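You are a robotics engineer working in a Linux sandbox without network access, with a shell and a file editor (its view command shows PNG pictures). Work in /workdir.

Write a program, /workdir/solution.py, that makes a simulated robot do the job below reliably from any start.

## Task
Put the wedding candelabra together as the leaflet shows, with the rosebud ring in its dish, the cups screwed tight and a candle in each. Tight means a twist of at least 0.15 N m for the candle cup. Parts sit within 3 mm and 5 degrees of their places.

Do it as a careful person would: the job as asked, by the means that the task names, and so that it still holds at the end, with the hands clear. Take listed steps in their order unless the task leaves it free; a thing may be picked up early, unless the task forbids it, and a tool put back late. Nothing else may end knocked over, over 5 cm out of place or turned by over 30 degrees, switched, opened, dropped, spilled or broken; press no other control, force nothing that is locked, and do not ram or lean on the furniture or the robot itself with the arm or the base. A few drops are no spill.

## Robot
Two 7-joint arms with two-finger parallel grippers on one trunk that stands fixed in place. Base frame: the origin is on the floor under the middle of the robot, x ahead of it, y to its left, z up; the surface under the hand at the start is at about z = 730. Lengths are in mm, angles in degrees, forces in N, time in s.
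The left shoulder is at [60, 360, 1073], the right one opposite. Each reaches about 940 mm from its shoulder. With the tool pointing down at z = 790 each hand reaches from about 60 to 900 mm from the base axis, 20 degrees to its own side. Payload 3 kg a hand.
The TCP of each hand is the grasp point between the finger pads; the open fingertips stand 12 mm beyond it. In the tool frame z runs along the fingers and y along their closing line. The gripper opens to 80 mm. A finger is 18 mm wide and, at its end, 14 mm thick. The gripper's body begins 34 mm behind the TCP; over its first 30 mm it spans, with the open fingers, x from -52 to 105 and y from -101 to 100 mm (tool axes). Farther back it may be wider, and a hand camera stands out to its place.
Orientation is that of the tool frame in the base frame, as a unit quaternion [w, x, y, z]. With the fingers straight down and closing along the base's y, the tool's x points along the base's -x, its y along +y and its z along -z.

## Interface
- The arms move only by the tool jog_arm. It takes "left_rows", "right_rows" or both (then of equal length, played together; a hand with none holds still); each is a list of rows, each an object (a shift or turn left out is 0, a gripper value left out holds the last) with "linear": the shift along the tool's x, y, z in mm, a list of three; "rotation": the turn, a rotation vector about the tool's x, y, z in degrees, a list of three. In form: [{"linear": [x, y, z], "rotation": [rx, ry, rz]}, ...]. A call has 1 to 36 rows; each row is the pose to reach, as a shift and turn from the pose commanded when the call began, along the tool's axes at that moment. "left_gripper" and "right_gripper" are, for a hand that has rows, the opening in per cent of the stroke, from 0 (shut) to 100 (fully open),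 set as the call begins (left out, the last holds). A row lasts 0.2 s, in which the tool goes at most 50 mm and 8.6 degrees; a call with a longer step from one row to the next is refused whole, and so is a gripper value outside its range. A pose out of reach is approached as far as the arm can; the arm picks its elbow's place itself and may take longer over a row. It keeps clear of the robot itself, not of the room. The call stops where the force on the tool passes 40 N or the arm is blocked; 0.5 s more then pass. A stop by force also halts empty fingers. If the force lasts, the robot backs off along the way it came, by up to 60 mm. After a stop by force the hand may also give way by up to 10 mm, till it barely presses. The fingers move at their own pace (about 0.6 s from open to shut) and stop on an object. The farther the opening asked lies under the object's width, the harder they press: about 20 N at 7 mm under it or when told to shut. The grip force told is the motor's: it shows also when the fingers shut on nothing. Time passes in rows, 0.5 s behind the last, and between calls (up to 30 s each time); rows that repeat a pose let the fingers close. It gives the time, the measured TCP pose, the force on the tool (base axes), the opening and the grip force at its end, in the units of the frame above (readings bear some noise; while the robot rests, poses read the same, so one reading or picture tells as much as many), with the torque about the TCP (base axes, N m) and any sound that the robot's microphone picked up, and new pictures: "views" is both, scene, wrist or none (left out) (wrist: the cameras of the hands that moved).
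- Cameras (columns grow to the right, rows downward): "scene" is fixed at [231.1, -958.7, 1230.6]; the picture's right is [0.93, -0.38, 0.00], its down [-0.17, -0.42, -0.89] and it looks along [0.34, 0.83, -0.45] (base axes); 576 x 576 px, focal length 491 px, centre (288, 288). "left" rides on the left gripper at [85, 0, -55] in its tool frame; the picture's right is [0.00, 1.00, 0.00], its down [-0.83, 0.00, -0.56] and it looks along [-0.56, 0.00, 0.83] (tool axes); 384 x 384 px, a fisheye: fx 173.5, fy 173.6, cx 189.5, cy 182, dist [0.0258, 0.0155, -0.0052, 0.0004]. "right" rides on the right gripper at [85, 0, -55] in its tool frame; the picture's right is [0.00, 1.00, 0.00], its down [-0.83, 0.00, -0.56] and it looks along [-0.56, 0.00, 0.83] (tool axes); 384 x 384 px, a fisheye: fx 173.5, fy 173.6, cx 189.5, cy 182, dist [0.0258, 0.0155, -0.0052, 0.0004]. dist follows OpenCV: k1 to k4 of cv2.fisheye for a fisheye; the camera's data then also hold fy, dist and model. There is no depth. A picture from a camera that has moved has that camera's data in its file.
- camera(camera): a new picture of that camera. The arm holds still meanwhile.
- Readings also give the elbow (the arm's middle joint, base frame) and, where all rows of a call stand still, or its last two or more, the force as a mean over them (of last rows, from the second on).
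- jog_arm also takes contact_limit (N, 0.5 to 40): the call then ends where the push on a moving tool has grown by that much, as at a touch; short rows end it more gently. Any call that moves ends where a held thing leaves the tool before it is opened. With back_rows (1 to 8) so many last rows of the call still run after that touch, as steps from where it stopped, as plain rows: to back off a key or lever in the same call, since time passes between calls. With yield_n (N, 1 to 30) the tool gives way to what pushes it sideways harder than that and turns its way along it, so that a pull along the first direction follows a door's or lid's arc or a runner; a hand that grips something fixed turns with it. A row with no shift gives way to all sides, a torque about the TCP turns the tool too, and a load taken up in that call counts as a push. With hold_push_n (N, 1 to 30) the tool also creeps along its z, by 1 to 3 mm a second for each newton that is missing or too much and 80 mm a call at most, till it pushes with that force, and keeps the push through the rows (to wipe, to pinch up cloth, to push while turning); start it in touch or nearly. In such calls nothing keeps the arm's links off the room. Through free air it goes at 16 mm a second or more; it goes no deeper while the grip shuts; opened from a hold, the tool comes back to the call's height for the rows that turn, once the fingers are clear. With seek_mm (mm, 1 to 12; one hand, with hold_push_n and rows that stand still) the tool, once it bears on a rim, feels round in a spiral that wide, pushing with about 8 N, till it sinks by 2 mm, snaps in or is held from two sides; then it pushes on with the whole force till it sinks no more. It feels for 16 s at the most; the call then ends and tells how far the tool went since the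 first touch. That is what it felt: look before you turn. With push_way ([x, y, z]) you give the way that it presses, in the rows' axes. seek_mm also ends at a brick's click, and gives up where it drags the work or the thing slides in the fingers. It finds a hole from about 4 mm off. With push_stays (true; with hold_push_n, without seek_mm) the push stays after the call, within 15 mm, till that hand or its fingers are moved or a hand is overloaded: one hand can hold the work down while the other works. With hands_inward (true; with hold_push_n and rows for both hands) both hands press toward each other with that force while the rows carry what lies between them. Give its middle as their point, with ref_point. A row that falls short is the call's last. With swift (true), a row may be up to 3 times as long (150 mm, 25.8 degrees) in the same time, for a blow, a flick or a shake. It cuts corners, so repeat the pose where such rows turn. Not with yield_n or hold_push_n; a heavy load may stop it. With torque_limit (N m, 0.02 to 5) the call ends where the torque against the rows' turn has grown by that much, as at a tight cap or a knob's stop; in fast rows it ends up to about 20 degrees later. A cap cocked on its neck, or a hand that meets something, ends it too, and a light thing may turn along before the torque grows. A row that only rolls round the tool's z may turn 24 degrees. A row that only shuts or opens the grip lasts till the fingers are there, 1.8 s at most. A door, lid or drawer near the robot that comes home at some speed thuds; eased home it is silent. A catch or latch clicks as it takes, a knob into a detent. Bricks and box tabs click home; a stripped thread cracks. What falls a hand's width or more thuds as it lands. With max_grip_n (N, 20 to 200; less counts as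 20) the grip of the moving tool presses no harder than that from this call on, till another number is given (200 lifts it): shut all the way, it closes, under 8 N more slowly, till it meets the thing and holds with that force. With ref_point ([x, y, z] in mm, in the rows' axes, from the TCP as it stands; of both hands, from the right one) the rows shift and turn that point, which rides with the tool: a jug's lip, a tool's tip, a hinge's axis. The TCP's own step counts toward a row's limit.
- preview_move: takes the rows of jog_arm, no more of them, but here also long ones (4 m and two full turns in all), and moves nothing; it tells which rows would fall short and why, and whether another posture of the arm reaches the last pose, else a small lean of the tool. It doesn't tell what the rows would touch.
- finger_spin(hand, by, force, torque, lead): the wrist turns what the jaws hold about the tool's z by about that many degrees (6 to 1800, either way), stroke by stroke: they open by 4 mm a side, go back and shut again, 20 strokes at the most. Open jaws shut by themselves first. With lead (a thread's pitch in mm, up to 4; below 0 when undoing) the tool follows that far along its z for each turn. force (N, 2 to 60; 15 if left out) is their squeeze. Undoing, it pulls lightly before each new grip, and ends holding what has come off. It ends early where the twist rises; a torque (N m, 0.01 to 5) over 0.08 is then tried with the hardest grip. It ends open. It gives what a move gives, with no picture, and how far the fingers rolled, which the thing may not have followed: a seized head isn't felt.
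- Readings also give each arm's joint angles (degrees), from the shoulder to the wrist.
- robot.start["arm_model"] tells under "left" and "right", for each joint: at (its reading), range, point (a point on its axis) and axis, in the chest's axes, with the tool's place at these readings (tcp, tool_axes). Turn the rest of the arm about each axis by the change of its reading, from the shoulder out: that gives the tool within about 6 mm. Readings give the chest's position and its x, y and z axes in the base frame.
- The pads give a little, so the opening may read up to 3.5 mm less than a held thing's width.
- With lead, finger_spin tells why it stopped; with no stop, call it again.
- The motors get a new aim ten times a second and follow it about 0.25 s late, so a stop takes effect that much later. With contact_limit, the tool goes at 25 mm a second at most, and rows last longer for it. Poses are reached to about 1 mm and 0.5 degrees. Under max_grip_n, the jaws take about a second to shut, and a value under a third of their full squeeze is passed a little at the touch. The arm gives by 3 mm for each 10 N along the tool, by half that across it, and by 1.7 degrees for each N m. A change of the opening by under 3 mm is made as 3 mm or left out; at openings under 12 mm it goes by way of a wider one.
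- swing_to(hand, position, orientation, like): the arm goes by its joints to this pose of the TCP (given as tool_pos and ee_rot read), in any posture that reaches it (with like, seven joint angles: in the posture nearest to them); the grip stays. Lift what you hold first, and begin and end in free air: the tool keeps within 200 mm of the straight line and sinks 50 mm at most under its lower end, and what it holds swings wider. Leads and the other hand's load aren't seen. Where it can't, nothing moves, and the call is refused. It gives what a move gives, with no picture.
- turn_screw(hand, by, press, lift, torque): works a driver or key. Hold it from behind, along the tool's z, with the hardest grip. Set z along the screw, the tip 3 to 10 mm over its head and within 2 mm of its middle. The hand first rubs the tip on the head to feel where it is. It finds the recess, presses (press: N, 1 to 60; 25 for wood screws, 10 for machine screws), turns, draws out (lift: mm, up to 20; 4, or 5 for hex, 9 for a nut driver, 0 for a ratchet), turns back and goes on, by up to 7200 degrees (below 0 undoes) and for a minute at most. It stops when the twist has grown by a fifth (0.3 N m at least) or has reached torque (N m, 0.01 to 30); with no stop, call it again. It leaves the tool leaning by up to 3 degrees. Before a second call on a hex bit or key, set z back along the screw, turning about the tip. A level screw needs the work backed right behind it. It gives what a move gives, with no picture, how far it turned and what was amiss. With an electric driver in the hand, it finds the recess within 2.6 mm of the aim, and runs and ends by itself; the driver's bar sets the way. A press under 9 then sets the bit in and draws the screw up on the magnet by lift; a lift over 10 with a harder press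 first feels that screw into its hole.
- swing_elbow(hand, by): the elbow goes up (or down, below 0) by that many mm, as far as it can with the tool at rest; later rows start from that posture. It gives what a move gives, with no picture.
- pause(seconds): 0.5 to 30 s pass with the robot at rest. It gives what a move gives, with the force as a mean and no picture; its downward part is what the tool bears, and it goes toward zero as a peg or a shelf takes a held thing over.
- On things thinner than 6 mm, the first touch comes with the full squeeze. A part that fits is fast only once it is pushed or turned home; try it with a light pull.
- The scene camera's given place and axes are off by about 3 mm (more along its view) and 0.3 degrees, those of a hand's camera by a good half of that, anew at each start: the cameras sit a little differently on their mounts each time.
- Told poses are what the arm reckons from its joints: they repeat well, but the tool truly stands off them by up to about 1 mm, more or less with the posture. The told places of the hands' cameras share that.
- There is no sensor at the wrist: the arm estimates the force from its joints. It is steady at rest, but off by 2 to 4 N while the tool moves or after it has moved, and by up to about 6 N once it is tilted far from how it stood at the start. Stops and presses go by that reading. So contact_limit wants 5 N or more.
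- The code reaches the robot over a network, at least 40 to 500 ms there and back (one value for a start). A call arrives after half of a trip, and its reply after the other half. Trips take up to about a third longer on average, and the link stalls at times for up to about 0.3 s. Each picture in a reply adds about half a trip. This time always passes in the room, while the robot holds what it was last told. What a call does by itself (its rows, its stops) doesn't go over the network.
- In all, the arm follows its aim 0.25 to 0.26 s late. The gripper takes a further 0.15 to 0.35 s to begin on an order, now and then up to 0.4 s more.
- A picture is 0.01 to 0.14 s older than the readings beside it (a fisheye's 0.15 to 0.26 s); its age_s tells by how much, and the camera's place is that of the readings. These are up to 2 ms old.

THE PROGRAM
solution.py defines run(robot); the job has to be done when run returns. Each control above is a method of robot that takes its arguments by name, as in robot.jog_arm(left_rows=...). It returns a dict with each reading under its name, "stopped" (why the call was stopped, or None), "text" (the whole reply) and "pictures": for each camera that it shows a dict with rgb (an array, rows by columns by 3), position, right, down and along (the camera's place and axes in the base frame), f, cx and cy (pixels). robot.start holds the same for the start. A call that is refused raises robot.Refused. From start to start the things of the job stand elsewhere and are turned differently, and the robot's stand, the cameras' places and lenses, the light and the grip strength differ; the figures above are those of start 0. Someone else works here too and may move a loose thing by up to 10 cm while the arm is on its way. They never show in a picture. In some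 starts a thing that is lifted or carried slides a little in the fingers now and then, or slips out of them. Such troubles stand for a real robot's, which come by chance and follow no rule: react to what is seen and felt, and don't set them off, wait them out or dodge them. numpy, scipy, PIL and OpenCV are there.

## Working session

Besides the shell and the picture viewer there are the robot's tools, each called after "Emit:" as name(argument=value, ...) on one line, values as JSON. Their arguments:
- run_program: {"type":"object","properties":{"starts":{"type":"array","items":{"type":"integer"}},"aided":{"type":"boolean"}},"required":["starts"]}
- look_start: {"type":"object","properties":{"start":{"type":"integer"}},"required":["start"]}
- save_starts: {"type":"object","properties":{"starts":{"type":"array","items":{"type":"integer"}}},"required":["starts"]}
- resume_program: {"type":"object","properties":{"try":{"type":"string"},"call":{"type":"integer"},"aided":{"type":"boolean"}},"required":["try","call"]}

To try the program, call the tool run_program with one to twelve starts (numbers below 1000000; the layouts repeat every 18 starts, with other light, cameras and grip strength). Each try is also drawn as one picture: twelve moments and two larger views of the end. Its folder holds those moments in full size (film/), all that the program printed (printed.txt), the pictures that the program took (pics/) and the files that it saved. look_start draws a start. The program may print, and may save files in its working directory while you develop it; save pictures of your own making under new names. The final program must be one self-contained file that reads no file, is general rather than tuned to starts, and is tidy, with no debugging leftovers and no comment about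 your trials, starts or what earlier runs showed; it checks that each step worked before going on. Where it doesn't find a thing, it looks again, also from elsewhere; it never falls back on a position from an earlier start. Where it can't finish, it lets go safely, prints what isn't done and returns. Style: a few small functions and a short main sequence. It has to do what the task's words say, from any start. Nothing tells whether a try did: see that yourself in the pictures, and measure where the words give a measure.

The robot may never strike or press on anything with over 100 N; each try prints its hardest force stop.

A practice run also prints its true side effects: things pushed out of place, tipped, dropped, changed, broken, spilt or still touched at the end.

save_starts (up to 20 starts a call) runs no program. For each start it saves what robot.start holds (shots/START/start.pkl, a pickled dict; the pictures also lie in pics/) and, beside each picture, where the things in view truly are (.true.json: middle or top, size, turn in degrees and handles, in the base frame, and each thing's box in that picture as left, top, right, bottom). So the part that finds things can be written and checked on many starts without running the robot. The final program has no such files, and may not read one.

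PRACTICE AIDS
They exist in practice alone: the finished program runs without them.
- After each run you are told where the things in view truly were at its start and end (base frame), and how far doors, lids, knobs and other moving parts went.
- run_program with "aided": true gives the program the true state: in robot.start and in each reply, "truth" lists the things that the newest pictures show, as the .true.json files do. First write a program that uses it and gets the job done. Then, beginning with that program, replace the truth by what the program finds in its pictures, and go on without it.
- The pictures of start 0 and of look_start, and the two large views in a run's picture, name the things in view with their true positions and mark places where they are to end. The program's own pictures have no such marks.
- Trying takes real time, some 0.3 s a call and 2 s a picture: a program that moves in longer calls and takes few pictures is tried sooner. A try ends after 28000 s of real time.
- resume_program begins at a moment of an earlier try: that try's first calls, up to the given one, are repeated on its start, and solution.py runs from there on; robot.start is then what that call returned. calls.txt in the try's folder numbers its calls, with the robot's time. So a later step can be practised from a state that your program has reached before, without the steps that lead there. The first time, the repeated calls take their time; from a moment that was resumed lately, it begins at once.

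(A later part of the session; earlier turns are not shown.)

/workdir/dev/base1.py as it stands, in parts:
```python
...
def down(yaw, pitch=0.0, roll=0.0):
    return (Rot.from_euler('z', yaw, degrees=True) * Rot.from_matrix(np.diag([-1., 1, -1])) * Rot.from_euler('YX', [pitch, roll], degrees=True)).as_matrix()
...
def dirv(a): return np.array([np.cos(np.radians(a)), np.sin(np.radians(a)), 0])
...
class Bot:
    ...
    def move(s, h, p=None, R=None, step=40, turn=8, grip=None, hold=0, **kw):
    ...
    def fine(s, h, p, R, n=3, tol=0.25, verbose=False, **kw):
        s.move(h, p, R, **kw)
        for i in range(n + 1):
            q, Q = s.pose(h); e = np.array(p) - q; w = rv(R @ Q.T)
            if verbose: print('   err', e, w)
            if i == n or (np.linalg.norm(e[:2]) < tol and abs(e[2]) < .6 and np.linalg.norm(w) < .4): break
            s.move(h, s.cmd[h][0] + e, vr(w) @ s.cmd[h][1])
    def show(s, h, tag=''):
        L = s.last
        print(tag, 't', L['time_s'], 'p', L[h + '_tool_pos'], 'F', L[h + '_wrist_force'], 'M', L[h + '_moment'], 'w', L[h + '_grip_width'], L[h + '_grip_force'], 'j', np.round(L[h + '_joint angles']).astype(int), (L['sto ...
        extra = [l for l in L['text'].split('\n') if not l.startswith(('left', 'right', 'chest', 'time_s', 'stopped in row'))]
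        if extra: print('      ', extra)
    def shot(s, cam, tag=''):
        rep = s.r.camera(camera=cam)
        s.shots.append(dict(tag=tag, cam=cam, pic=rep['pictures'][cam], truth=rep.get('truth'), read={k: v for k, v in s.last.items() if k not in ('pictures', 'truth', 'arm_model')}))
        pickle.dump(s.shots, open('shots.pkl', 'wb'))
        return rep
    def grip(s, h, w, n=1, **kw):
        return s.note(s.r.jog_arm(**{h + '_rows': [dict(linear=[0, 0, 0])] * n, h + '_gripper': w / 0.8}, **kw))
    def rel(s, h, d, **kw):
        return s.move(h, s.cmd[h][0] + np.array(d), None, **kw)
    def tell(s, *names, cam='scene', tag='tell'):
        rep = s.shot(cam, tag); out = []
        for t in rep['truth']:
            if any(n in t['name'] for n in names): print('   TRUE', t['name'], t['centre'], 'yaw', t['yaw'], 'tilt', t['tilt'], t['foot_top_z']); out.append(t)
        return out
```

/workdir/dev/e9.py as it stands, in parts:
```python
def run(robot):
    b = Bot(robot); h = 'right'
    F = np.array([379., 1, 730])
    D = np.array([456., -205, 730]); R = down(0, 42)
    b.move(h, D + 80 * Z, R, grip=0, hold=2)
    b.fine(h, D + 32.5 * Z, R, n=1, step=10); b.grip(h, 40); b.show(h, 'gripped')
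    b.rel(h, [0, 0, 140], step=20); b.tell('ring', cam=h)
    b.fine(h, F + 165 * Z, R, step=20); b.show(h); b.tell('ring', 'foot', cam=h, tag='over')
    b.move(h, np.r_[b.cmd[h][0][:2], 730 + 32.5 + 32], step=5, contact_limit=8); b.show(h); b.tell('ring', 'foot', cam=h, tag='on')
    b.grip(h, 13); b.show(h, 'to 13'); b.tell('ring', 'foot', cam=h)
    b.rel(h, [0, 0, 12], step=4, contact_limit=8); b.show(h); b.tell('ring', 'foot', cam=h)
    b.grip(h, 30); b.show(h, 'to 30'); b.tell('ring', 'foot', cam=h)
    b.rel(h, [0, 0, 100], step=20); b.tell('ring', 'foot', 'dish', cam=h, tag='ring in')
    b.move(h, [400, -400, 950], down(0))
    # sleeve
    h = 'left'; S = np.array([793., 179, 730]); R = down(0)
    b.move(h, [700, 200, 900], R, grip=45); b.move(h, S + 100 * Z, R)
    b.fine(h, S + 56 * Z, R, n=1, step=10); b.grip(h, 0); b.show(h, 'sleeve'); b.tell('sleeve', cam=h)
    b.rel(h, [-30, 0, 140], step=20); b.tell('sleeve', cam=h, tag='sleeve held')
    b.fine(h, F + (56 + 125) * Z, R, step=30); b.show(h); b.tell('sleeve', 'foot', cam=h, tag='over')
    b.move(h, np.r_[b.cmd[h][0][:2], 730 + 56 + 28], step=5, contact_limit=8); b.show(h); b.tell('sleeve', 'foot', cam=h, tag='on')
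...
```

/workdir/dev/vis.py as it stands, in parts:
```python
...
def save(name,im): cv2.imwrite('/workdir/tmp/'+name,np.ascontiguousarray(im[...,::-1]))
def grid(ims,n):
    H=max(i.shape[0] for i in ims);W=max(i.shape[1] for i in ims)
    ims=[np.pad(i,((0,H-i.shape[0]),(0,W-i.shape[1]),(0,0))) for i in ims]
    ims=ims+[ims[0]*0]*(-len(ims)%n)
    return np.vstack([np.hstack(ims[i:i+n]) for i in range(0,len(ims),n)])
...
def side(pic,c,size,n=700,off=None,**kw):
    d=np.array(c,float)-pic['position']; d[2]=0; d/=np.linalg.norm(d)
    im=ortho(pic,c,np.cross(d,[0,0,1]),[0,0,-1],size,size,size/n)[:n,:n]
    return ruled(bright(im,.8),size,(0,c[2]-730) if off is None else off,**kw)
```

```bash
cd /workdir; cat $(ls -d runs/* | tail -1)/printed.txt | head -32
```

```text
gripped t 197.2 p [456.2, -205.2, 763.7] F [2.8, 2.9, 2.5] M [0.1, 0.3, 0.39] w 14.6 0.2 j [ -1  36  18 120   1  66  16] 
   TRUE rosebud ring [456.0, -206.0, 882.0] yaw 92.0 tilt 1 [869.0, 895.0]
 t 204.9 p [379.2, 1.1, 895.1] F [1.2, 2.5, -1.3] M [-0.01, 0.08, 0.39] w 14.6 0.1 j [ 12  25  29 117  15  74  33] 
   TRUE candelabra foot [379.0, 1.0, 789.0] yaw 0.0 tilt 0 [730.0, 849.0]
   TRUE rosebud ring [380.0, 0.0, 874.0] yaw 91.0 tilt 1 [861.0, 887.0]
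 t 210.0 p [379.8, 0.8, 798.9] F [0.5, 2.2, -0.2] M [-0.02, 0.16, 0.39] w 14.6 0.1 j [ 13  37  27 116  11  64  33] stopped in row 21 (right hand): the force on the tool changed by as mu
   TRUE candelabra foot [379.0, 1.0, 789.0] yaw 0.0 tilt 0 [730.0, 849.0]
   TRUE rosebud ring [380.0, 0.0, 778.0] yaw 91.0 tilt 1 [765.0, 791.0]
to 13 t 211.3 p [378.8, 1.3, 798.9] F [1.1, 2.0, -1.4] M [0.11, 0.12, 0.35] w 12.9 15.0 j [ 13  37  27 116  11  64  33] 
   TRUE candelabra foot [379.0, 0.0, 789.0] yaw 0.0 tilt 0 [730.0, 849.0]
   TRUE rosebud ring [380.0, 0.0, 777.0] yaw 91.0 tilt 0 [765.0, 790.0]
 t 212.5 p [378.8, 1.3, 798.9] F [1.0, 1.2, 0.2] M [0.0, 0.22, 0.4] w 12.9 15.8 j [ 13  37  27 116  11  64  33] stopped in row 2 (right hand): the force on the tool changed by as muc
   TRUE candelabra foot [379.0, 0.0, 789.0] yaw 0.0 tilt 0 [730.0, 849.0]
   TRUE rosebud ring [379.0, 0.0, 777.0] yaw 91.0 tilt 0 [765.0, 790.0]
to 30 t 218.2 p [378.9, 1.3, 799.1] F [0.9, 1.5, 0.1] M [0.08, 0.13, 0.39] w 15.0 0.1 j [ 13  37  27 116  11  64  33] 
   TRUE candelabra foot [379.0, 0.0, 789.0] yaw 0.0 tilt 0 [730.0, 849.0]
   TRUE rosebud ring [380.0, 0.0, 778.0] yaw 91.0 tilt 0 [765.0, 791.0]
   TRUE candelabra foot [379.0, 0.0, 789.0] yaw 0.0 tilt 0 [730.0, 849.0]
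   TRUE flower dish [379.0, 1.0, 770.0] yaw -15.0 tilt 0 [762.0, 778.0]
   TRUE rosebud ring [380.0, -1.0, 877.0] yaw 91.0 tilt 0 [865.0, 890.0]
sleeve t 232.5 p [792.6, 179.0, 786.3] F [1.0, -2.0, 2.3] M [0.21, 0.04, 0.02] w 25.5 19.8 j [14 59  0 69  1 52 13] 
   TRUE column sleeve [793.0, 180.0, 757.0] yaw 164.0 tilt 0 [730.0, 784.0]
   TRUE column sleeve [762.0, 179.0, 897.0] yaw 164.0 tilt 0 [869.0, 924.0]
 t 241.2 p [379.7, 1.4, 910.4] F [1.2, -0.7, -0.6] M [0.08, 0.24, -0.01] w 25.1 20.5 j [ 36   4  12 141  -1  35  50] 
   TRUE candelabra foot [379.0, 0.0, 789.0] yaw 0.0 tilt 0 [730.0, 849.0]
   TRUE column sleeve [379.0, 2.0, 878.0] yaw 165.0 tilt 0 [851.0, 905.0]
 t 245.8 p [379.5, 0.3, 825.5] F [0.8, -1.8, 1.4] M [0.17, 0.08, 0.07] w 25.1 20.0 j [ 38  16  10 141  -7  23  54] stopped in row 20 (left hand): the force on the tool changed by as muc
   TRUE candelabra foot [379.0, 0.0, 789.0] yaw 0.0 tilt 0 [730.0, 849.0]
   TRUE column sleeve [379.0, 1.0, 792.0] yaw 165.0 tilt 1 [765.0, 819.0]
   TRUE candelabra foot [379.0, 0.0, 789.0] yaw 0.0 tilt 0 [730.0, 849.0]
   TRUE rosebud ring [416.0, -402.0, 933.0] yaw 91.0 tilt 42 [893.0, 974.0]
   TRUE column sleeve [379.0, 1.0, 792.0] yaw 165.0 tilt 0 [765.0, 819.0]
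```

```bash
cd /workdir; python3 - <<'E'
s=open('dev/e9.py').read()
a=s.index("    b.move(h, np.r_[b.cmd[h][0][:2], 730 + 32.5 + 32]"); e=s.index("    b.rel(h, [0, 0, 100], step=20)")
s=s[:a]+'''    b.move(h, np.r_[b.cmd[h][0][:2], 807.5], step=5, contact_limit=8); b.show(h); b.tell('ring', cam=h, tag='on')
    b.grip(h, 10); b.show(h, 'to 10'); b.tell('ring', cam=h)
    b.grip(h, 20); b.show(h, 'to 20'); b.tell('ring', cam=h)
'''+s[e:]
open('dev/e9.py','w').write(s)
E
cat dev/base1.py dev/e9.py > solution.py
```

```text
(no output)
```

Emit:
resume_program(try="009_start0", call=115, aided=true)

```text
start 0: the program ran to its end; ended at 270 s after 58 calls; force stops 0; side effects: none; picture: runs/011_start0/film.png
truly, at the start (base frame, mm): candelabra foot middle [436.0, -96.0, 789.0], turned -65.0 degrees; flower dish middle [634.0, 91.0, 738.0], turned -15.0 degrees; rosebud ring middle [740.0, -102.0, 742.0], turned 15.0 degrees; column sleeve middle [793.0, 179.0, 757.0], turned 163.0 degrees; candelabra arm bar middle [632.0, -409.0, 745.0], turned -4.0 degrees; drip pan middle [598.0, -222.0, 736.0], turned 60.0 degrees; taper candle middle [704.0, -204.0, 793.0], turned -94.0 degrees; drip pan middle [930.0, -388.0, 736.0], turned 155.0 degrees; taper candle middle [699.0, -269.0, 793.0], turned -94.0 degrees; drip pan middle [561.0, -512.0, 736.0], turned 44.0 degrees; taper candle middle [695.0, -334.0, 793.0], turned -94.0 degrees; candle cup middle [436.0, -304.0, 744.0], turned 159.0 degrees; candle cup middle [657.0, -488.0, 744.0], turned 37.0 degrees; candle cup middle [577.0, -32.0, 744.0], turned -108.0 degrees; leaflet middle [911.0, -103.0, 863.0], turned -89.0 degrees; candle rack middle [699.0, -269.0, 747.0],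 turned -94.0 degrees
truly, at the end (base frame, mm): candelabra foot middle [379.0, 0.0, 789.0], turned 0.0 degrees; flower dish middle [379.0, 1.0, 770.0], turned -15.0 degrees; rosebud ring middle [379.0, 1.0, 777.0], turned 92.0 degrees; column sleeve middle [379.0, 1.0, 792.0], turned 165.0 degrees; candelabra arm bar middle [379.0, 0.0, 834.0], turned 90.0 degrees; drip pan middle [598.0, -222.0, 736.0], turned 60.0 degrees; taper candle middle [704.0, -204.0, 793.0], turned -94.0 degrees; drip pan middle [930.0, -388.0, 736.0], turned 155.0 degrees; taper candle middle [699.0, -269.0, 793.0], turned -94.0 degrees; drip pan middle [561.0, -512.0, 736.0], turned 44.0 degrees; taper candle middle [695.0, -334.0, 793.0], turned -94.0 degrees; candle cup middle [436.0, -304.0, 744.0], turned 159.0 degrees; candle cup middle [657.0, -488.0, 744.0], turned 37.0 degrees; candle cup middle [577.0, -32.0, 744.0], turned -108.0 degrees; pink potted plant middle [560.0, 402.0, 766.0], turned -90.0 degrees; yellow potted plant middle [560.0, 324.0, 766.0], turned -90.0 degrees
 33] 
   TRUE rosebud ring [379.0, 1.0, 777.0] yaw 92.0 tilt 0 [765.0, 790.0]
   TRUE candelabra foot [379.0, 0.0, 789.0] yaw 0.0 tilt 0 [730.0, 849.0]
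   TRUE flower dish [379.0, 1.0, 770.0] yaw -15.0 tilt 0 [762.0, 778.0]
   TRUE rosebud ring [379.0, 1.0, 777.0] yaw 92.0 tilt 0 [765.0, 790.0]
sleeve t 227.1 p [793.3, 179.4, 785.5] F [1.1, 0.4, 1.3] M [0.15, 0.1, 0.07] w 25.5 19.8 j [15 59 -2 69  2 52 12] 
   TRUE column sleeve [793.0, 180.0, 757.0] yaw 164.0 tilt 1 [730.0, 785.0]
   TRUE column sleeve [762.0, 180.0, 896.0] yaw 164.0 tilt 1 [869.0, 924.0]
 t 236.3 p [379.1, 1.0, 911.1] F [1.9, 0.5, 0.6] M [-0.07, 0.2, 0.11] w 25.3 20.0 j [ 38   4  10 141  -1  35  50] 
   TRUE candelabra foot [379.0, 0.0, 789.0] yaw 0.0 tilt 0 [730.0, 849.0]
   TRUE column sleeve [379.0, 1.0, 879.0] yaw 165.0 tilt 0 [852.0, 906.0]
 t 240.9 p [379.6, 0.3, 823.3] F [1.8, -0.8, 1.9] M [0.19, 0.31, 0.09] w 25.3 19.8 j [ 39  17   8 141  -6  22  53] stopped in row 19 (left hand): the force on the tool changed by as muc
   TRUE candelabra foot [379.0, 0.0, 789.0] yaw 0.0 tilt 0 [730.0, 849.0]
   TRUE column sleeve [379.0, 1.0, 792.0] yaw 165.0 tilt 0 [765.0, 819.0]
   TRUE candelabra foot [379.0, 0.0, 789.0] yaw 0.0 tilt 0 [730.0, 849.0]
   TRUE rosebud ring [379.0, 1.0, 777.0] yaw 92.0 tilt 0 [765.0, 790.0]
   TRUE column sleeve [379.0, 1.0, 792.0] yaw 165.0 tilt 0 [765.0, 819.0]
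bar t 254.8 p [632.1, -409.2, 746.7] F [-1.3, 2.0, -1.6] M [-0.05, -0.28, 0.05] w 25.1 20.0 j [-11  38   5 119  -8  24   4] 
   TRUE candelabra arm bar [631.0, -411.0, 745.0] yaw -4.0 tilt 0 [730.0, 760.0]
   TRUE candelabra arm bar [632.0, -410.0, 905.0] yaw -4.0 tilt 0 [889.0, 920.0]
 t 263.9 p [378.7, 0.8, 872.1] F [1.0, 2.0, -3.9] M [-0.22, 0.2, 0.19] w 25.1 19.7 j [  9  12  38 141 -14  31 -31] 
   TRUE candelabra foot [379.0, 0.0, 789.0] yaw 0.0 tilt 0 [730.0, 849.0]
   TRUE candelabra arm bar [380.0, 0.0, 870.0] yaw 90.0 tilt 0 [855.0, 886.0]
 t 267.5 p [378.4, 1.4, 835.5] F [0.0, 1.8, -4.1] M [-0.07, 0.07, 0.04] w 25.1 20.5 j [ 13  18  33 140 -22  26 -26] stopped in row 15 (right hand): the force on the tool changed by as mu
   TRUE candelabra foot [379.0, 0.0, 789.0] yaw 0.0 tilt 0 [730.0, 849.0]
   TRUE candelabra arm bar [379.0, 0.0, 834.0] yaw 90.0 tilt 0 [818.0, 849.0]
   TRUE candelabra foot [379.0, 0.0, 789.0] yaw 0.0 tilt 0 [730.0, 849.0]
   TRUE column sleeve [379.0, 1.0, 792.0] yaw 165.0 tilt 0 [765.0, 819.0]
   TRUE candelabra arm bar [379.0, 0.0, 834.0] yaw 90.0 tilt 0 [819.0, 849.0]
```

```bash
cd /workdir; cat $(ls -d runs/* | tail -1)/printed.txt | head -16; tail -1 $(ls -d runs/* | tail -1)/calls.txt
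```

```text
gripped t 197.9 p [456.3, -205.4, 763.9] F [2.0, 3.2, 2.0] M [-0.15, 0.23, 0.37] w 14.6 0.1 j [  0  36  17 119   1  66  17] 
   TRUE rosebud ring [456.0, -206.0, 882.0] yaw 92.0 tilt 1 [868.0, 895.0]
 t 205.4 p [379.1, 1.4, 895.3] F [0.5, 2.5, -1.7] M [0.25, -0.01, 0.35] w 14.6 0.1 j [ 12  25  29 117  15  74  33] 
   TRUE candelabra foot [379.0, 1.0, 789.0] yaw 0.0 tilt 0 [730.0, 849.0]
   TRUE rosebud ring [380.0, 1.0, 874.0] yaw 92.0 tilt 1 [861.0, 888.0]
 t 209.8 p [378.4, 0.9, 807.2] F [0.5, 1.2, -1.4] M [0.06, 0.06, 0.32] w 14.6 0.1 j [ 13  36  27 116  12  65  33] 
   TRUE rosebud ring [379.0, 0.0, 786.0] yaw 92.0 tilt 1 [772.0, 799.0]
to 10 t 211.6 p [378.5, 1.2, 807.2] F [-1.8, 2.9, -1.5] M [0.16, 0.06, 0.44] w 12.9 17.5 j [ 13  36  27 116  12  65  33] 
   TRUE rosebud ring [379.0, 1.0, 777.0] yaw 92.0 tilt 0 [765.0, 790.0]
to 20 t 212.7 p [378.9, 1.0, 807.2] F [0.2, 3.1, -1.6] M [-0.11, -0.03, 0.57] w 19.9 0.1 j [ 13  36  27 116  12  65  33] 
   TRUE rosebud ring [379.0, 1.0, 777.0] yaw 92.0 tilt 0 [765.0, 790.0]
   TRUE candelabra foot [379.0, 0.0, 789.0] yaw 0.0 tilt 0 [730.0, 849.0]
   TRUE flower dish [379.0, 1.0, 770.0] yaw -15.0 tilt 0 [762.0, 778.0]
   TRUE rosebud ring [379.0, 1.0, 777.0] yaw 92.0 tilt 0 [765.0, 790.0]
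sleeve t 227.1 p [793.3, 179.4, 785.5] F [1.1, 0.4, 1.3] M [0.15, 0.1, 0.07] w 25.5 19.8 j [15 59 -2 69  2 52 12] 
   TRUE column sleeve [793.0, 180.0, 757.0] yaw 164.0 tilt 1 [730.0, 785.0]
173 270.2 s camera
```

```bash
cd /workdir; cat > dev/e10.py <<'E'
def run(robot):
    b = Bot(robot); h = 'right'
    F = np.array([379., 0.4, 730])
    b.shot(h, 'bar')
    for P, S, yaw in (([598., -222, 730], F, 0), ([561., -512, 730], F + [0, 78, 0], 0), ([930., -388, 730], F - [0, 78, 0], 0)):
        P = np.array(P); pitch = -20 if P[0] > 900 else 0
        R = down(yaw, pitch)
        b.move(h, [500, -400, 950], down(0), grip=66)
        if pitch: b.move(h, [750, -450, 900], R); R = down(-20, pitch)
        b.move(h, P + 70 * Z, R)
        b.fine(h, P + (17 if pitch else 14) * Z, R, n=1, step=10); b.grip(h, 0); b.show(h, 'pan'); b.tell('pan', cam=h)
        b.rel(h, [-100 if pitch else 0, -50 if pitch else 0, 160], step=20); b.tell('pan', cam=h, tag='pan held')
        if pitch: b.move(h, [500, -400, 950], R)
        R = down(90 if pitch else 0, pitch); R = down(0, pitch)
        b.fine(h, S + (17 + 125) * Z, R, step=30); b.show(h); b.tell('pan', cam=h, tag='over')
        b.move(h, np.r_[b.cmd[h][0][:2], 730 + 14 + 104], step=3, contact_limit=6); b.show(h); b.tell('pan', cam=h, tag='on')
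        b.grip(h, 66); b.rel(h, [0, 0, 70], step=20); b.tell('pan', 'bar', cam=h, tag='pan on')
E
cat dev/base1.py dev/e10.py > solution.py
```

```text
(no output)
```

Emit:
resume_program(try="011_start0", call=172, aided=true)

```text
start 0: the program ran to its end; ended at 340 s after 55 calls; force stops 1, the hardest at 40 N; side effects: none; picture: runs/012_start0/film.png
truly, at the start (base frame, mm): candelabra foot middle [436.0, -96.0, 789.0], turned -65.0 degrees; flower dish middle [634.0, 91.0, 738.0], turned -15.0 degrees; rosebud ring middle [740.0, -102.0, 742.0], turned 15.0 degrees; column sleeve middle [793.0, 179.0, 757.0], turned 163.0 degrees; candelabra arm bar middle [632.0, -409.0, 745.0], turned -4.0 degrees; drip pan middle [598.0, -222.0, 736.0], turned 60.0 degrees; taper candle middle [704.0, -204.0, 793.0], turned -94.0 degrees; drip pan middle [930.0, -388.0, 736.0], turned 155.0 degrees; taper candle middle [699.0, -269.0, 793.0], turned -94.0 degrees; drip pan middle [561.0, -512.0, 736.0], turned 44.0 degrees; taper candle middle [695.0, -334.0, 793.0], turned -94.0 degrees; candle cup middle [436.0, -304.0, 744.0], turned 159.0 degrees; candle cup middle [657.0, -488.0, 744.0], turned 37.0 degrees; candle cup middle [577.0, -32.0, 744.0], turned -108.0 degrees; leaflet middle [911.0, -103.0, 863.0], turned -89.0 degrees; candle rack middle [699.0, -269.0, 747.0], turned -94.0 degrees
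truly, at the end (base frame, mm): candelabra foot middle [350.0, 55.0, 789.0], turned -7.0 degrees; flower dish middle [351.0, 55.0, 770.0], turned -47.0 degrees; rosebud ring middle [353.0, 56.0, 777.0], turned 59.0 degrees; column sleeve middle [624.0, 158.0, 744.0], turned -139.0 degrees; candelabra arm bar middle [631.0, -410.0, 745.0], turned -4.0 degrees; drip pan middle [408.0, -65.0, 736.0], turned 9.0 degrees; taper candle middle [704.0, -204.0, 793.0], turned -94.0 degrees; drip pan middle [930.0, -388.0, 736.0], turned 155.0 degrees; taper candle middle [699.0, -269.0, 793.0], turned -94.0 degrees; drip pan middle [400.0, 92.0, 753.0], turned 74.0 degrees; taper candle middle [695.0, -334.0, 793.0], turned -94.0 degrees; candle cup middle [436.0, -304.0, 744.0], turned 159.0 degrees; candle cup middle [657.0, -488.0, 744.0], turned 37.0 degrees; candle cup middle [577.0, -32.0, 744.0], turned -108.0 degrees; cart wheel middle [655.0, 450.0, 782.0], turned -90.0 degrees; purple potted plant middle [560.0, 480.0, 766.0], turned -90.0 degrees
 129 -16  35  65] 
   TRUE drip pan [408.0, -65.0, 736.0] yaw 9.0 tilt 180 [730.0, 742.0]
   TRUE drip pan [930.0, -388.0, 736.0] yaw 155.0 tilt 0 [730.0, 742.0]
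   TRUE drip pan [381.0, 78.0, 864.0] yaw 44.0 tilt 0 [858.0, 870.0]
 t 308.1 p [379.2, 78.8, 848.5] F [1.4, 0.5, -2.4] M [0.18, 0.18, 0.01] w 48.1 19.6 j [ 26  22  27 128 -18  32  67] 
   TRUE drip pan [408.0, -65.0, 736.0] yaw 9.0 tilt 180 [730.0, 742.0]
   TRUE drip pan [930.0, -388.0, 736.0] yaw 155.0 tilt 0 [730.0, 742.0]
   TRUE drip pan [381.0, 78.0, 841.0] yaw 44.0 tilt 0 [834.0, 847.0]
   TRUE candelabra arm bar [631.0, -410.0, 745.0] yaw -4.0 tilt 0 [730.0, 760.0]
   TRUE drip pan [408.0, -65.0, 736.0] yaw 9.0 tilt 180 [730.0, 742.0]
   TRUE drip pan [930.0, -388.0, 736.0] yaw 155.0 tilt 0 [730.0, 742.0]
   TRUE drip pan [400.0, 92.0, 753.0] yaw 74.0 tilt 71 [723.0, 784.0]
pan t 322.4 p [915.7, -393.3, 766.8] F [-0.2, 1.2, -2.2] M [-0.12, -0.14, -0.04] w 0.0 14.9 j [ 1 87 -9 27  3 48 19] 
       ['stops so far: 1, the hardest at 40 N']
   TRUE drip pan [408.0, -65.0, 736.0] yaw 9.0 tilt 180 [730.0, 742.0]
   TRUE drip pan [930.0, -388.0, 736.0] yaw 155.0 tilt 0 [730.0, 742.0]
   TRUE drip pan [400.0, 92.0, 753.0] yaw 74.0 tilt 71 [723.0, 784.0]
   TRUE drip pan [408.0, -65.0, 736.0] yaw 9.0 tilt 180 [730.0, 742.0]
   TRUE drip pan [930.0, -388.0, 736.0] yaw 155.0 tilt 0 [730.0, 742.0]
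   TRUE drip pan [400.0, 92.0, 753.0] yaw 74.0 tilt 71 [723.0, 784.0]
 t 333.9 p [379.2, -77.7, 872.7] F [0.0, 1.0, -1.4] M [-0.04, 0.05, -0.14] w 0.0 15.2 j [ 22   1  15 155 -60  15  94] 
       ['stops so far: 1, the hardest at 40 N']
   TRUE drip pan [408.0, -65.0, 736.0] yaw 9.0 tilt 180 [730.0, 742.0]
   TRUE drip pan [930.0, -388.0, 736.0] yaw 155.0 tilt 0 [730.0, 742.0]
   TRUE drip pan [400.0, 92.0, 753.0] yaw 74.0 tilt 71 [723.0, 784.0]
 t 336.5 p [378.7, -77.5, 847.5] F [-0.5, 0.3, -1.7] M [0.06, -0.06, 0.06] w 0.0 15.5 j [ 23   7  14 152 -72  14 105] 
       ['stops so far: 1, the hardest at 40 N']
   TRUE drip pan [408.0, -65.0, 736.0] yaw 9.0 tilt 180 [730.0, 742.0]
   TRUE drip pan [930.0, -388.0, 736.0] yaw 155.0 tilt 0 [730.0, 742.0]
   TRUE drip pan [400.0, 92.0, 753.0] yaw 74.0 tilt 71 [723.0, 784.0]
   TRUE candelabra arm bar [631.0, -410.0, 745.0] yaw -4.0 tilt 0 [730.0, 760.0]
   TRUE drip pan [408.0, -65.0, 736.0] yaw 9.0 tilt 180 [730.0, 742.0]
   TRUE drip pan [930.0, -388.0, 736.0] yaw 155.0 tilt 0 [730.0, 742.0]
   TRUE drip pan [400.0, 92.0, 753.0] yaw 74.0 tilt 71 [723.0, 784.0]
```

```bash
cd /workdir; cat $(ls -d runs/* | tail -1)/printed.txt | head -32; tail -1 $(ls -d runs/* | tail -1)/calls.txt
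```

```text
pan t 274.7 p [597.7, -222.0, 744.3] F [0.3, 1.0, -1.8] M [0.02, 0.14, 0.07] w 49.4 19.8 j [ -1  37  13 122 -21  22  29] 
   TRUE drip pan [598.0, -223.0, 736.0] yaw 60.0 tilt 0 [730.0, 742.0]
   TRUE drip pan [930.0, -388.0, 736.0] yaw 155.0 tilt 0 [730.0, 742.0]
   TRUE drip pan [561.0, -512.0, 736.0] yaw 44.0 tilt 0 [730.0, 742.0]
   TRUE drip pan [599.0, -224.0, 896.0] yaw 60.0 tilt 0 [890.0, 903.0]
   TRUE drip pan [930.0, -388.0, 736.0] yaw 155.0 tilt 0 [730.0, 742.0]
   TRUE drip pan [561.0, -512.0, 736.0] yaw 44.0 tilt 0 [730.0, 742.0]
 t 282.4 p [378.7, 0.5, 871.7] F [0.6, 1.4, -3.0] M [-0.02, 0.07, 0.09] w 49.4 19.9 j [ 15  11  32 141 -12  31  57] 
   TRUE drip pan [380.0, 0.0, 864.0] yaw 60.0 tilt 1 [857.0, 870.0]
   TRUE drip pan [930.0, -388.0, 736.0] yaw 155.0 tilt 0 [730.0, 742.0]
   TRUE drip pan [561.0, -512.0, 736.0] yaw 44.0 tilt 0 [730.0, 742.0]
 t 284.7 p [378.6, 0.7, 849.0] F [0.5, 3.2, -1.2] M [-0.25, 0.05, -0.14] w 49.4 20.2 j [ 14  15  32 140 -18  28  61] 
   TRUE drip pan [380.0, 0.0, 841.0] yaw 60.0 tilt 1 [835.0, 848.0]
   TRUE drip pan [930.0, -388.0, 736.0] yaw 155.0 tilt 0 [730.0, 742.0]
   TRUE drip pan [561.0, -512.0, 736.0] yaw 44.0 tilt 0 [730.0, 742.0]
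   TRUE candelabra arm bar [631.0, -410.0, 745.0] yaw -4.0 tilt 0 [730.0, 760.0]
   TRUE drip pan [408.0, -65.0, 736.0] yaw 9.0 tilt 180 [730.0, 742.0]
   TRUE drip pan [930.0, -388.0, 736.0] yaw 155.0 tilt 0 [730.0, 742.0]
   TRUE drip pan [561.0, -512.0, 736.0] yaw 44.0 tilt 0 [730.0, 742.0]
pan t 297.7 p [560.7, -511.6, 744.2] F [-0.1, 0.6, 0.0] M [0.21, 0.09, -0.09] w 48.1 20.4 j [-18  33   1 129  -1  18 -16] 
   TRUE drip pan [408.0, -65.0, 736.0] yaw 9.0 tilt 180 [730.0, 742.0]
   TRUE drip pan [930.0, -388.0, 736.0] yaw 155.0 tilt 0 [730.0, 742.0]
   TRUE drip pan [561.0, -513.0, 736.0] yaw 44.0 tilt 0 [730.0, 742.0]
   TRUE drip pan [408.0, -65.0, 736.0] yaw 9.0 tilt 180 [730.0, 742.0]
   TRUE drip pan [930.0, -388.0, 736.0] yaw 155.0 tilt 0 [730.0, 742.0]
   TRUE drip pan [561.0, -513.0, 896.0] yaw 44.0 tilt 0 [889.0, 902.0]
 t 305.8 p [378.8, 78.4, 872.4] F [-1.0, 1.1, -1.0] M [-0.2, -0.14, -0.02] w 48.1 20.1 j [ 25  19  29 129 -16  35  65] 
   TRUE drip pan [408.0, -65.0, 736.0] yaw 9.0 tilt 180 [730.0, 742.0]
   TRUE drip pan [930.0, -388.0, 736.0] yaw 155.0 tilt 0 [730.0, 742.0]
   TRUE drip pan [381.0, 78.0, 864.0] yaw 44.0 tilt 0 [858.0, 870.0]
 t 308.1 p [379.2, 78.8, 848.5] F [1.4, 0.5, -2.4] M [0.18, 0.18, 0.01] w 48.1 19.6 j [ 26  22  27 128 -18  32  67] 
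   TRUE drip pan [408.0, -65.0, 736.0] yaw 9.0 tilt 180 [730.0, 742.0]
227 339.5 s camera
```

View /workdir/runs/012_start0/film.png

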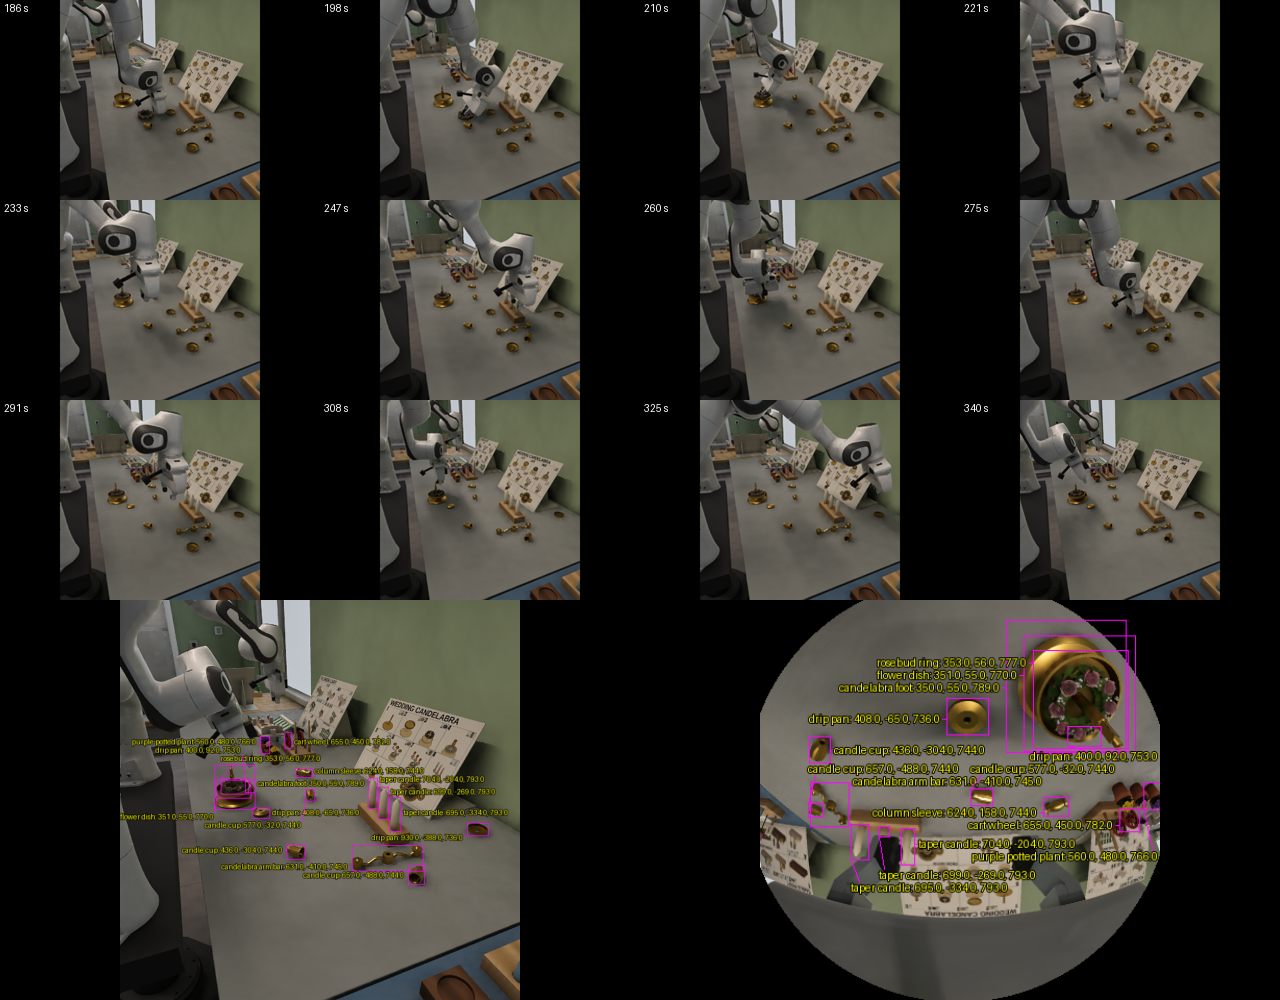

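```bash
cd /workdir; for r in 011 012; do echo $r; sed -n '100,180p' runs/${r}_start0/calls.txt | awk '{printf "%s:%s ", $1,$2}'; echo; done
```

```text
011
100:165.8 101:166.8 102:166.9 103:169.2 104:170.7 105:171.5 106:173.1 107:173.2 108:175.0 109:175.1 110:176.6 111:178.0 112:183.6 113:183.7 114:185.9 115:187.8 116:189.9 117:191.5 118:192.3 119:197.9 120:200.1 121:200.2 122:203.1 123:203.8 124:204.6 125:205.4 126:205.5 127:209.8 128:209.9 129:211.6 130:211.7 131:212.7 132:212.8 133:214.6 134:214.7 135:217.6 136:220.9 137:222.8 138:224.4 139:225.2 140:227.1 141:227.2 142:229.4 143:229.5 144:233.2 145:234.7 146:235.5 147:236.3 148:236.4 149:240.9 150:241.0 151:242.1 152:243.5 153:243.6 154:247.2 155:249.2 156:250.3 157:250.7 158:252.3 159:253.1 160:254.8 161:254.9 162:257.3 163:257.4 164:261.5 165:262.3 166:263.1 167:263.9 168:263.9 169:267.5 170:267.6 171:268.7 172:270.1 173:270.2 
012
100:165.8 101:166.8 102:166.9 103:169.2 104:170.7 105:171.5 106:173.1 107:173.2 108:175.0 109:175.1 110:176.6 111:178.0 112:183.6 113:183.7 114:185.9 115:187.8 116:189.9 117:191.5 118:192.3 119:197.9 120:200.1 121:200.2 122:203.1 123:203.8 124:204.6 125:205.4 126:205.5 127:209.8 128:209.9 129:211.6 130:211.7 131:212.7 132:212.8 133:214.6 134:214.7 135:217.6 136:220.9 137:222.8 138:224.4 139:225.2 140:227.1 141:227.2 142:229.4 143:229.5 144:231.4 145:232.2 146:233.0 147:233.8 148:233.8 149:238.3 150:238.4 151:239.6 152:241.0 153:241.1 154:244.7 155:246.7 156:247.9 157:248.2 158:249.9 159:250.7 160:252.6 161:252.6 162:254.0 163:254.1 164:258.1 165:258.9 166:259.7 167:260.5 168:260.6 169:262.1 170:262.2 171:263.9 172:265.3 173:265.4 174:268.4 175:270.4 176:272.2 177:273.0 178:274.7 179:274.8 180:277.1 
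```

```bash
cd /workdir; cat >> dev/base1.py <<'E'
    def find(s, h, name, near=None):
        rep = s.shot(h, 'find')
        T = [t for t in rep['truth'] if name in t['name']]
        if near is not None: T.sort(key=lambda t: np.hypot(*(np.array(t['centre'][:2]) - np.array(near)[:2])))
        return T[0]
    def at(s, h, name, near=None):
        return np.r_[s.find(h, name, near)['centre'][:2], 730.]
    def lower(s, h, z, step=4, lim=7):
        s.move(h, np.r_[s.cmd[h][0][:2], z], step=step, contact_limit=lim); s.show(h, 'lowered')
    def sideview(s, h, target, yaw, d, pitch=-35, tag='side'):
        R = down(yaw, pitch); p = np.array(target) - d * dirv(yaw) - R @ np.array([85., 0, -55])
        s.move(h, p + 100 * Z - 40 * dirv(yaw), R); s.move(h, p, R); s.shot(h, tag); s.move(h, p + 100 * Z - 40 * dirv(yaw), R)
E
cat > dev/e11.py <<'E'
def run(robot):
    b = Bot(robot); h = 'left'
    b.move('right', [400, -500, 1000], down(0))
    b.move(h, [436, -96, 900], down(-65), grip=30); b.fine(h, [436, -96, 834], down(-65), n=1); b.grip(h, 0)
    b.rel(h, [0, 0, 30], step=10); b.fine(h, [380, 0, 860], down(0), step=20); b.lower(h, 825); b.grip(h, 30); b.rel(h, [0, 0, 100])
    F = b.at(h, 'foot')
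    D = np.array([634., 91, 730]); R = down(0, 42)
    b.move(h, [600, 90, 880], R, grip=60); b.move(h, D + 60 * Z); b.fine(h, D + 19 * Z, R, n=1, step=10); b.grip(h, 80)
    b.rel(h, [0, 0, 150], step=20); b.fine(h, F + 144 * Z, R, step=20); b.lower(h, 776); b.grip(h, 55); b.rel(h, [0, 0, 130], step=20)
    b.move(h, [400, 300, 950], down(-90)); b.sideview(h, F + 70 * Z, -90, 190, tag='dish')
    b.move(h, [400, 400, 950], down(0))
    h = 'right'; G = np.array([740., -102, 730])
    b.move(h, [650, -150, 950], down(-90), grip=0); b.move(h, G + 80 * Z); b.move(h, G + 17 * Z, step=10); b.grip(h, 40)
    b.rel(h, [0, 0, 150], step=20); b.move(h, [480, -200, 900], down(0), step=20); b.move(h, [480, -200, 748], step=20); b.grip(h, 0); b.rel(h, [0, 0, 60])
    D = b.at(h, 'ring')
    b.move(h, D + 80 * Z, R); b.fine(h, D + 32.5 * Z, R, n=1, step=10); b.grip(h, 40)
    b.rel(h, [0, 0, 140], step=20); b.fine(h, F + 165 * Z, R, step=20); b.lower(h, 807.5, lim=8); b.grip(h, 10); b.grip(h, 20); b.rel(h, [0, 0, 100], step=20)
    b.move(h, [400, -400, 950], down(0))
    h = 'left'; S = np.array([793., 179, 730]); R = down(0)
    b.move(h, [700, 200, 900], R, grip=45); b.move(h, S + 100 * Z, R)
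    b.fine(h, S + 52 * Z, R, n=1, step=10); b.grip(h, 0); b.show(h, 'sleeve')
    b.rel(h, [-30, 0, 140], step=20); b.fine(h, F + (52 + 125) * Z, R, step=20); b.show(h)
    b.sideview('right', F + 150 * Z + [0, -100, 0], 90, 100, tag='sleeve')
    b.move('right', [400, -400, 950], down(0))
    b.lower(h, 816.5); b.grip(h, 45); b.rel(h, [0, 0, 70], step=20); b.move(h, [400, 400, 950], down(0))
    h = 'right'; B = np.array([632., -409, 730]); R = down(-4)
    b.move(h, B + 150 * Z, R, grip=45); b.move(h, B + 60 * Z, R); b.fine(h, B + 17 * Z, R, n=1, step=10); b.grip(h, 0); b.show(h, 'bar')
    b.rel(h, [0, 0, 160], step=20); b.fine(h, F + 142 * Z, down(90), step=20); b.lower(h, 827, step=3); b.grip(h, 45); b.rel(h, [0, 0, 70], step=20); b.tell('bar', cam=h)
    b.move(h, [400, -200, 950], down(0)); b.sideview(h, F + 110 * Z + [0, -78, 0], 0, 125, tag='bar end'); b.move(h, [400, -200, 950], down(0))
    for P, S in (([598., -222, 730], F), ([561., -512, 730], F - [0, 78, 0])):
        P = np.array(P); R = down(90)
        b.move(h, [500, -300, 950], R, grip=66); b.move(h, P + 150 * Z, R)
        b.fine(h, P + 14 * Z, R, n=1, step=20); b.grip(h, 0); b.show(h, 'pan')
        b.rel(h, [0, 0, 160], step=20); b.fine(h, S + 142 * Z, R, step=20); b.lower(h, 848, step=3, lim=6)
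        b.grip(h, 66); b.rel(h, [0, 0, 70], step=20); b.tell('pan', cam=h, tag='pan on')
    b.move(h, [400, -200, 950], down(0)); b.sideview(h, F + 120 * Z + [0, -78, 0], 0, 135, tag='pan'); b.move(h, [400, -250, 950], down(0))
E
cat dev/base1.py dev/e11.py > solution.py
```

```text
(no output)
```

Emit:
run_program(starts=[0], aided=true)

```text
start 0: the program ran to its end; ended at 230 s after 126 calls; force stops 1, the hardest at 40 N; side effects: none; picture: runs/013_start0/film.png
truly, at the start (base frame, mm): candelabra foot middle [436.0, -96.0, 789.0], turned -65.0 degrees; flower dish middle [634.0, 91.0, 738.0], turned -15.0 degrees; rosebud ring middle [740.0, -102.0, 742.0], turned 15.0 degrees; column sleeve middle [793.0, 179.0, 757.0], turned 163.0 degrees; candelabra arm bar middle [632.0, -409.0, 745.0], turned -4.0 degrees; drip pan middle [598.0, -222.0, 736.0], turned 60.0 degrees; taper candle middle [704.0, -204.0, 793.0], turned -94.0 degrees; drip pan middle [930.0, -388.0, 736.0], turned 155.0 degrees; taper candle middle [699.0, -269.0, 793.0], turned -94.0 degrees; drip pan middle [561.0, -512.0, 736.0], turned 44.0 degrees; taper candle middle [695.0, -334.0, 793.0], turned -94.0 degrees; candle cup middle [436.0, -304.0, 744.0], turned 159.0 degrees; candle cup middle [657.0, -488.0, 744.0], turned 37.0 degrees; candle cup middle [577.0, -32.0, 744.0], turned -108.0 degrees; leaflet middle [911.0, -103.0, 863.0], turned -89.0 degrees; candle rack middle [699.0, -269.0, 747.0], turned -94.0 degrees
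truly, at the end (base frame, mm): candelabra foot middle [381.0, 0.0, 789.0], turned 0.0 degrees; flower dish middle [381.0, 0.0, 770.0], turned -15.0 degrees; rosebud ring middle [381.0, 0.0, 777.0], turned 105.0 degrees; column sleeve middle [381.0, 0.0, 792.0], turned 165.0 degrees; candelabra arm bar middle [381.0, 0.0, 834.0], turned 90.0 degrees; drip pan middle [381.0, 0.0, 847.0], turned 60.0 degrees; taper candle middle [703.0, -205.0, 793.0], turned -96.0 degrees; drip pan middle [930.0, -388.0, 736.0], turned 155.0 degrees; taper candle middle [699.0, -269.0, 793.0], turned -94.0 degrees; drip pan middle [381.0, -77.0, 847.0], turned 44.0 degrees; taper candle middle [695.0, -334.0, 793.0], turned -94.0 degrees; candle cup middle [436.0, -304.0, 744.0], turned 159.0 degrees; candle cup middle [657.0, -488.0, 744.0], turned 37.0 degrees; candle cup middle [577.0, -32.0, 744.0], turned -108.0 degrees; pink potted plant middle [560.0, 402.0, 766.0], turned -90.0 degrees; yellow potted plant middle [560.0, 324.0, 766.0], turned -90.0 degrees
.0, -2.2] M [-0.08, 0.27, -0.06] w 69.9 0.1 j [ 36  36   4 114  25  67  22] stopped in row 25 (left hand): the force on the tool changed by as muc
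lowered t 100.5 p [380.5, 0.1, 808.0] F [1.5, 3.5, -0.7] M [-0.21, -0.01, 0.47] w 16.1 0.0 j [ 16  35  24 116  13  66  31] 
sleeve t 118.2 p [792.6, 179.0, 782.0] F [1.4, -1.1, 1.8] M [0.19, 0.13, -0.12] w 25.6 19.6 j [10 60  6 69 -7 52 17] 
 t 126.2 p [381.0, 0.2, 907.2] F [1.4, -1.3, -0.2] M [0.03, 0.03, -0.06] w 25.6 20.2 j [ 28   5  20 140  -3  36  51] 
lowered t 137.8 p [383.3, 0.6, 868.4] F [0.6, -1.0, 2.0] M [0.19, 0.11, 0.06] w 25.6 20.2 j [ 28  10  19 142  -5  27  51] stopped in row 13 (left hand): the force on the tool changed by as muc
       ['stops so far: 1, the hardest at 40 N']
bar t 150.4 p [632.0, -409.4, 748.0] F [1.2, 2.0, -2.4] M [-0.23, 0.09, -0.03] w 25.1 20.3 j [ -7  37   2 119  -3  24   1] 
       ['stops so far: 1, the hardest at 40 N']
lowered t 162.2 p [381.0, -0.2, 863.5] F [1.3, 1.3, -3.9] M [0.14, 0.26, 0.04] w 25.1 19.9 j [ 17  12  30 141 -12  30 -33] stopped in row 5 (right hand): the force on the tool changed by as muc
       ['stops so far: 1, the hardest at 40 N']
   TRUE candelabra arm bar [381.0, 0.0, 834.0] yaw 91.0 tilt 0 [819.0, 849.0]
pan t 182.5 p [598.2, -222.3, 744.5] F [0.4, 1.9, -1.2] M [-0.05, 0.14, -0.09] w 49.4 19.9 j [ 10  36   4 123  -6  21 -72] 
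       ['stops so far: 1, the hardest at 40 N']
lowered t 192.6 p [380.5, -0.6, 861.6] F [0.5, 1.9, -1.9] M [-0.13, 0.13, 0.04] w 49.4 20.2 j [ 28  12  20 141  -8  29 -36] stopped in row 5 (right hand): the force on the tool changed by as muc
       ['stops so far: 1, the hardest at 40 N']
   TRUE drip pan [381.0, 0.0, 847.0] yaw 60.0 tilt 0 [841.0, 853.0]
   TRUE drip pan [930.0, -388.0, 736.0] yaw 155.0 tilt 0 [730.0, 742.0]
   TRUE drip pan [561.0, -512.0, 736.0] yaw 44.0 tilt 0 [730.0, 742.0]
pan t 205.6 p [560.5, -513.0, 743.9] F [0.6, 1.8, -1.2] M [-0.08, -0.01, 0.22] w 48.1 20.3 j [ -10   33   -5  129   10   18 -114] 
       ['stops so far: 1, the hardest at 40 N']
lowered t 217.5 p [381.7, -78.5, 859.0] F [-0.6, 0.2, -2.0] M [-0.1, -0.13, 0.11] w 48.1 20.2 j [ 23   4  17 151  -3  24 -46] stopped in row 7 (right hand): the force on the tool changed by as muc
       ['stops so far: 1, the hardest at 40 N']
   TRUE drip pan [381.0, 0.0, 847.0] yaw 60.0 tilt 0 [841.0, 853.0]
   TRUE drip pan [930.0, -388.0, 736.0] yaw 155.0 tilt 0 [730.0, 742.0]
   TRUE drip pan [381.0, -77.0, 847.0] yaw 44.0 tilt 0 [841.0, 853.0]
```

```bash
cd /workdir; tail -1 runs/013_start0/calls.txt; python3 - <<'E'
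import sys; sys.path.insert(0,'dev')
from vis import *
S=pickle.load(open('runs/013_start0/shots.pkl','rb'))
D={s['tag']:s for s in S}
print(D.keys(), D['sleeve']['read']['left_tool_pos'],D['sleeve']['pic']['position'])
save('a.png',grid([side(D['dish']['pic'],[381,0,780],140),side(D['sleeve']['pic'],[381,0,882],80),side(D['bar end']['pic'],[381,-50,835],130),side(D['pan']['pic'],[381,-78,840],70)],2))
E
```

```text
126 229.5 s jog_arm
dict_keys(['find', 'dish', 'sleeve', 'tell', 'bar end', 'pan on', 'pan']) [381.5, 8.1, 901.1] [ 381.6 -206.6  879.5]
```

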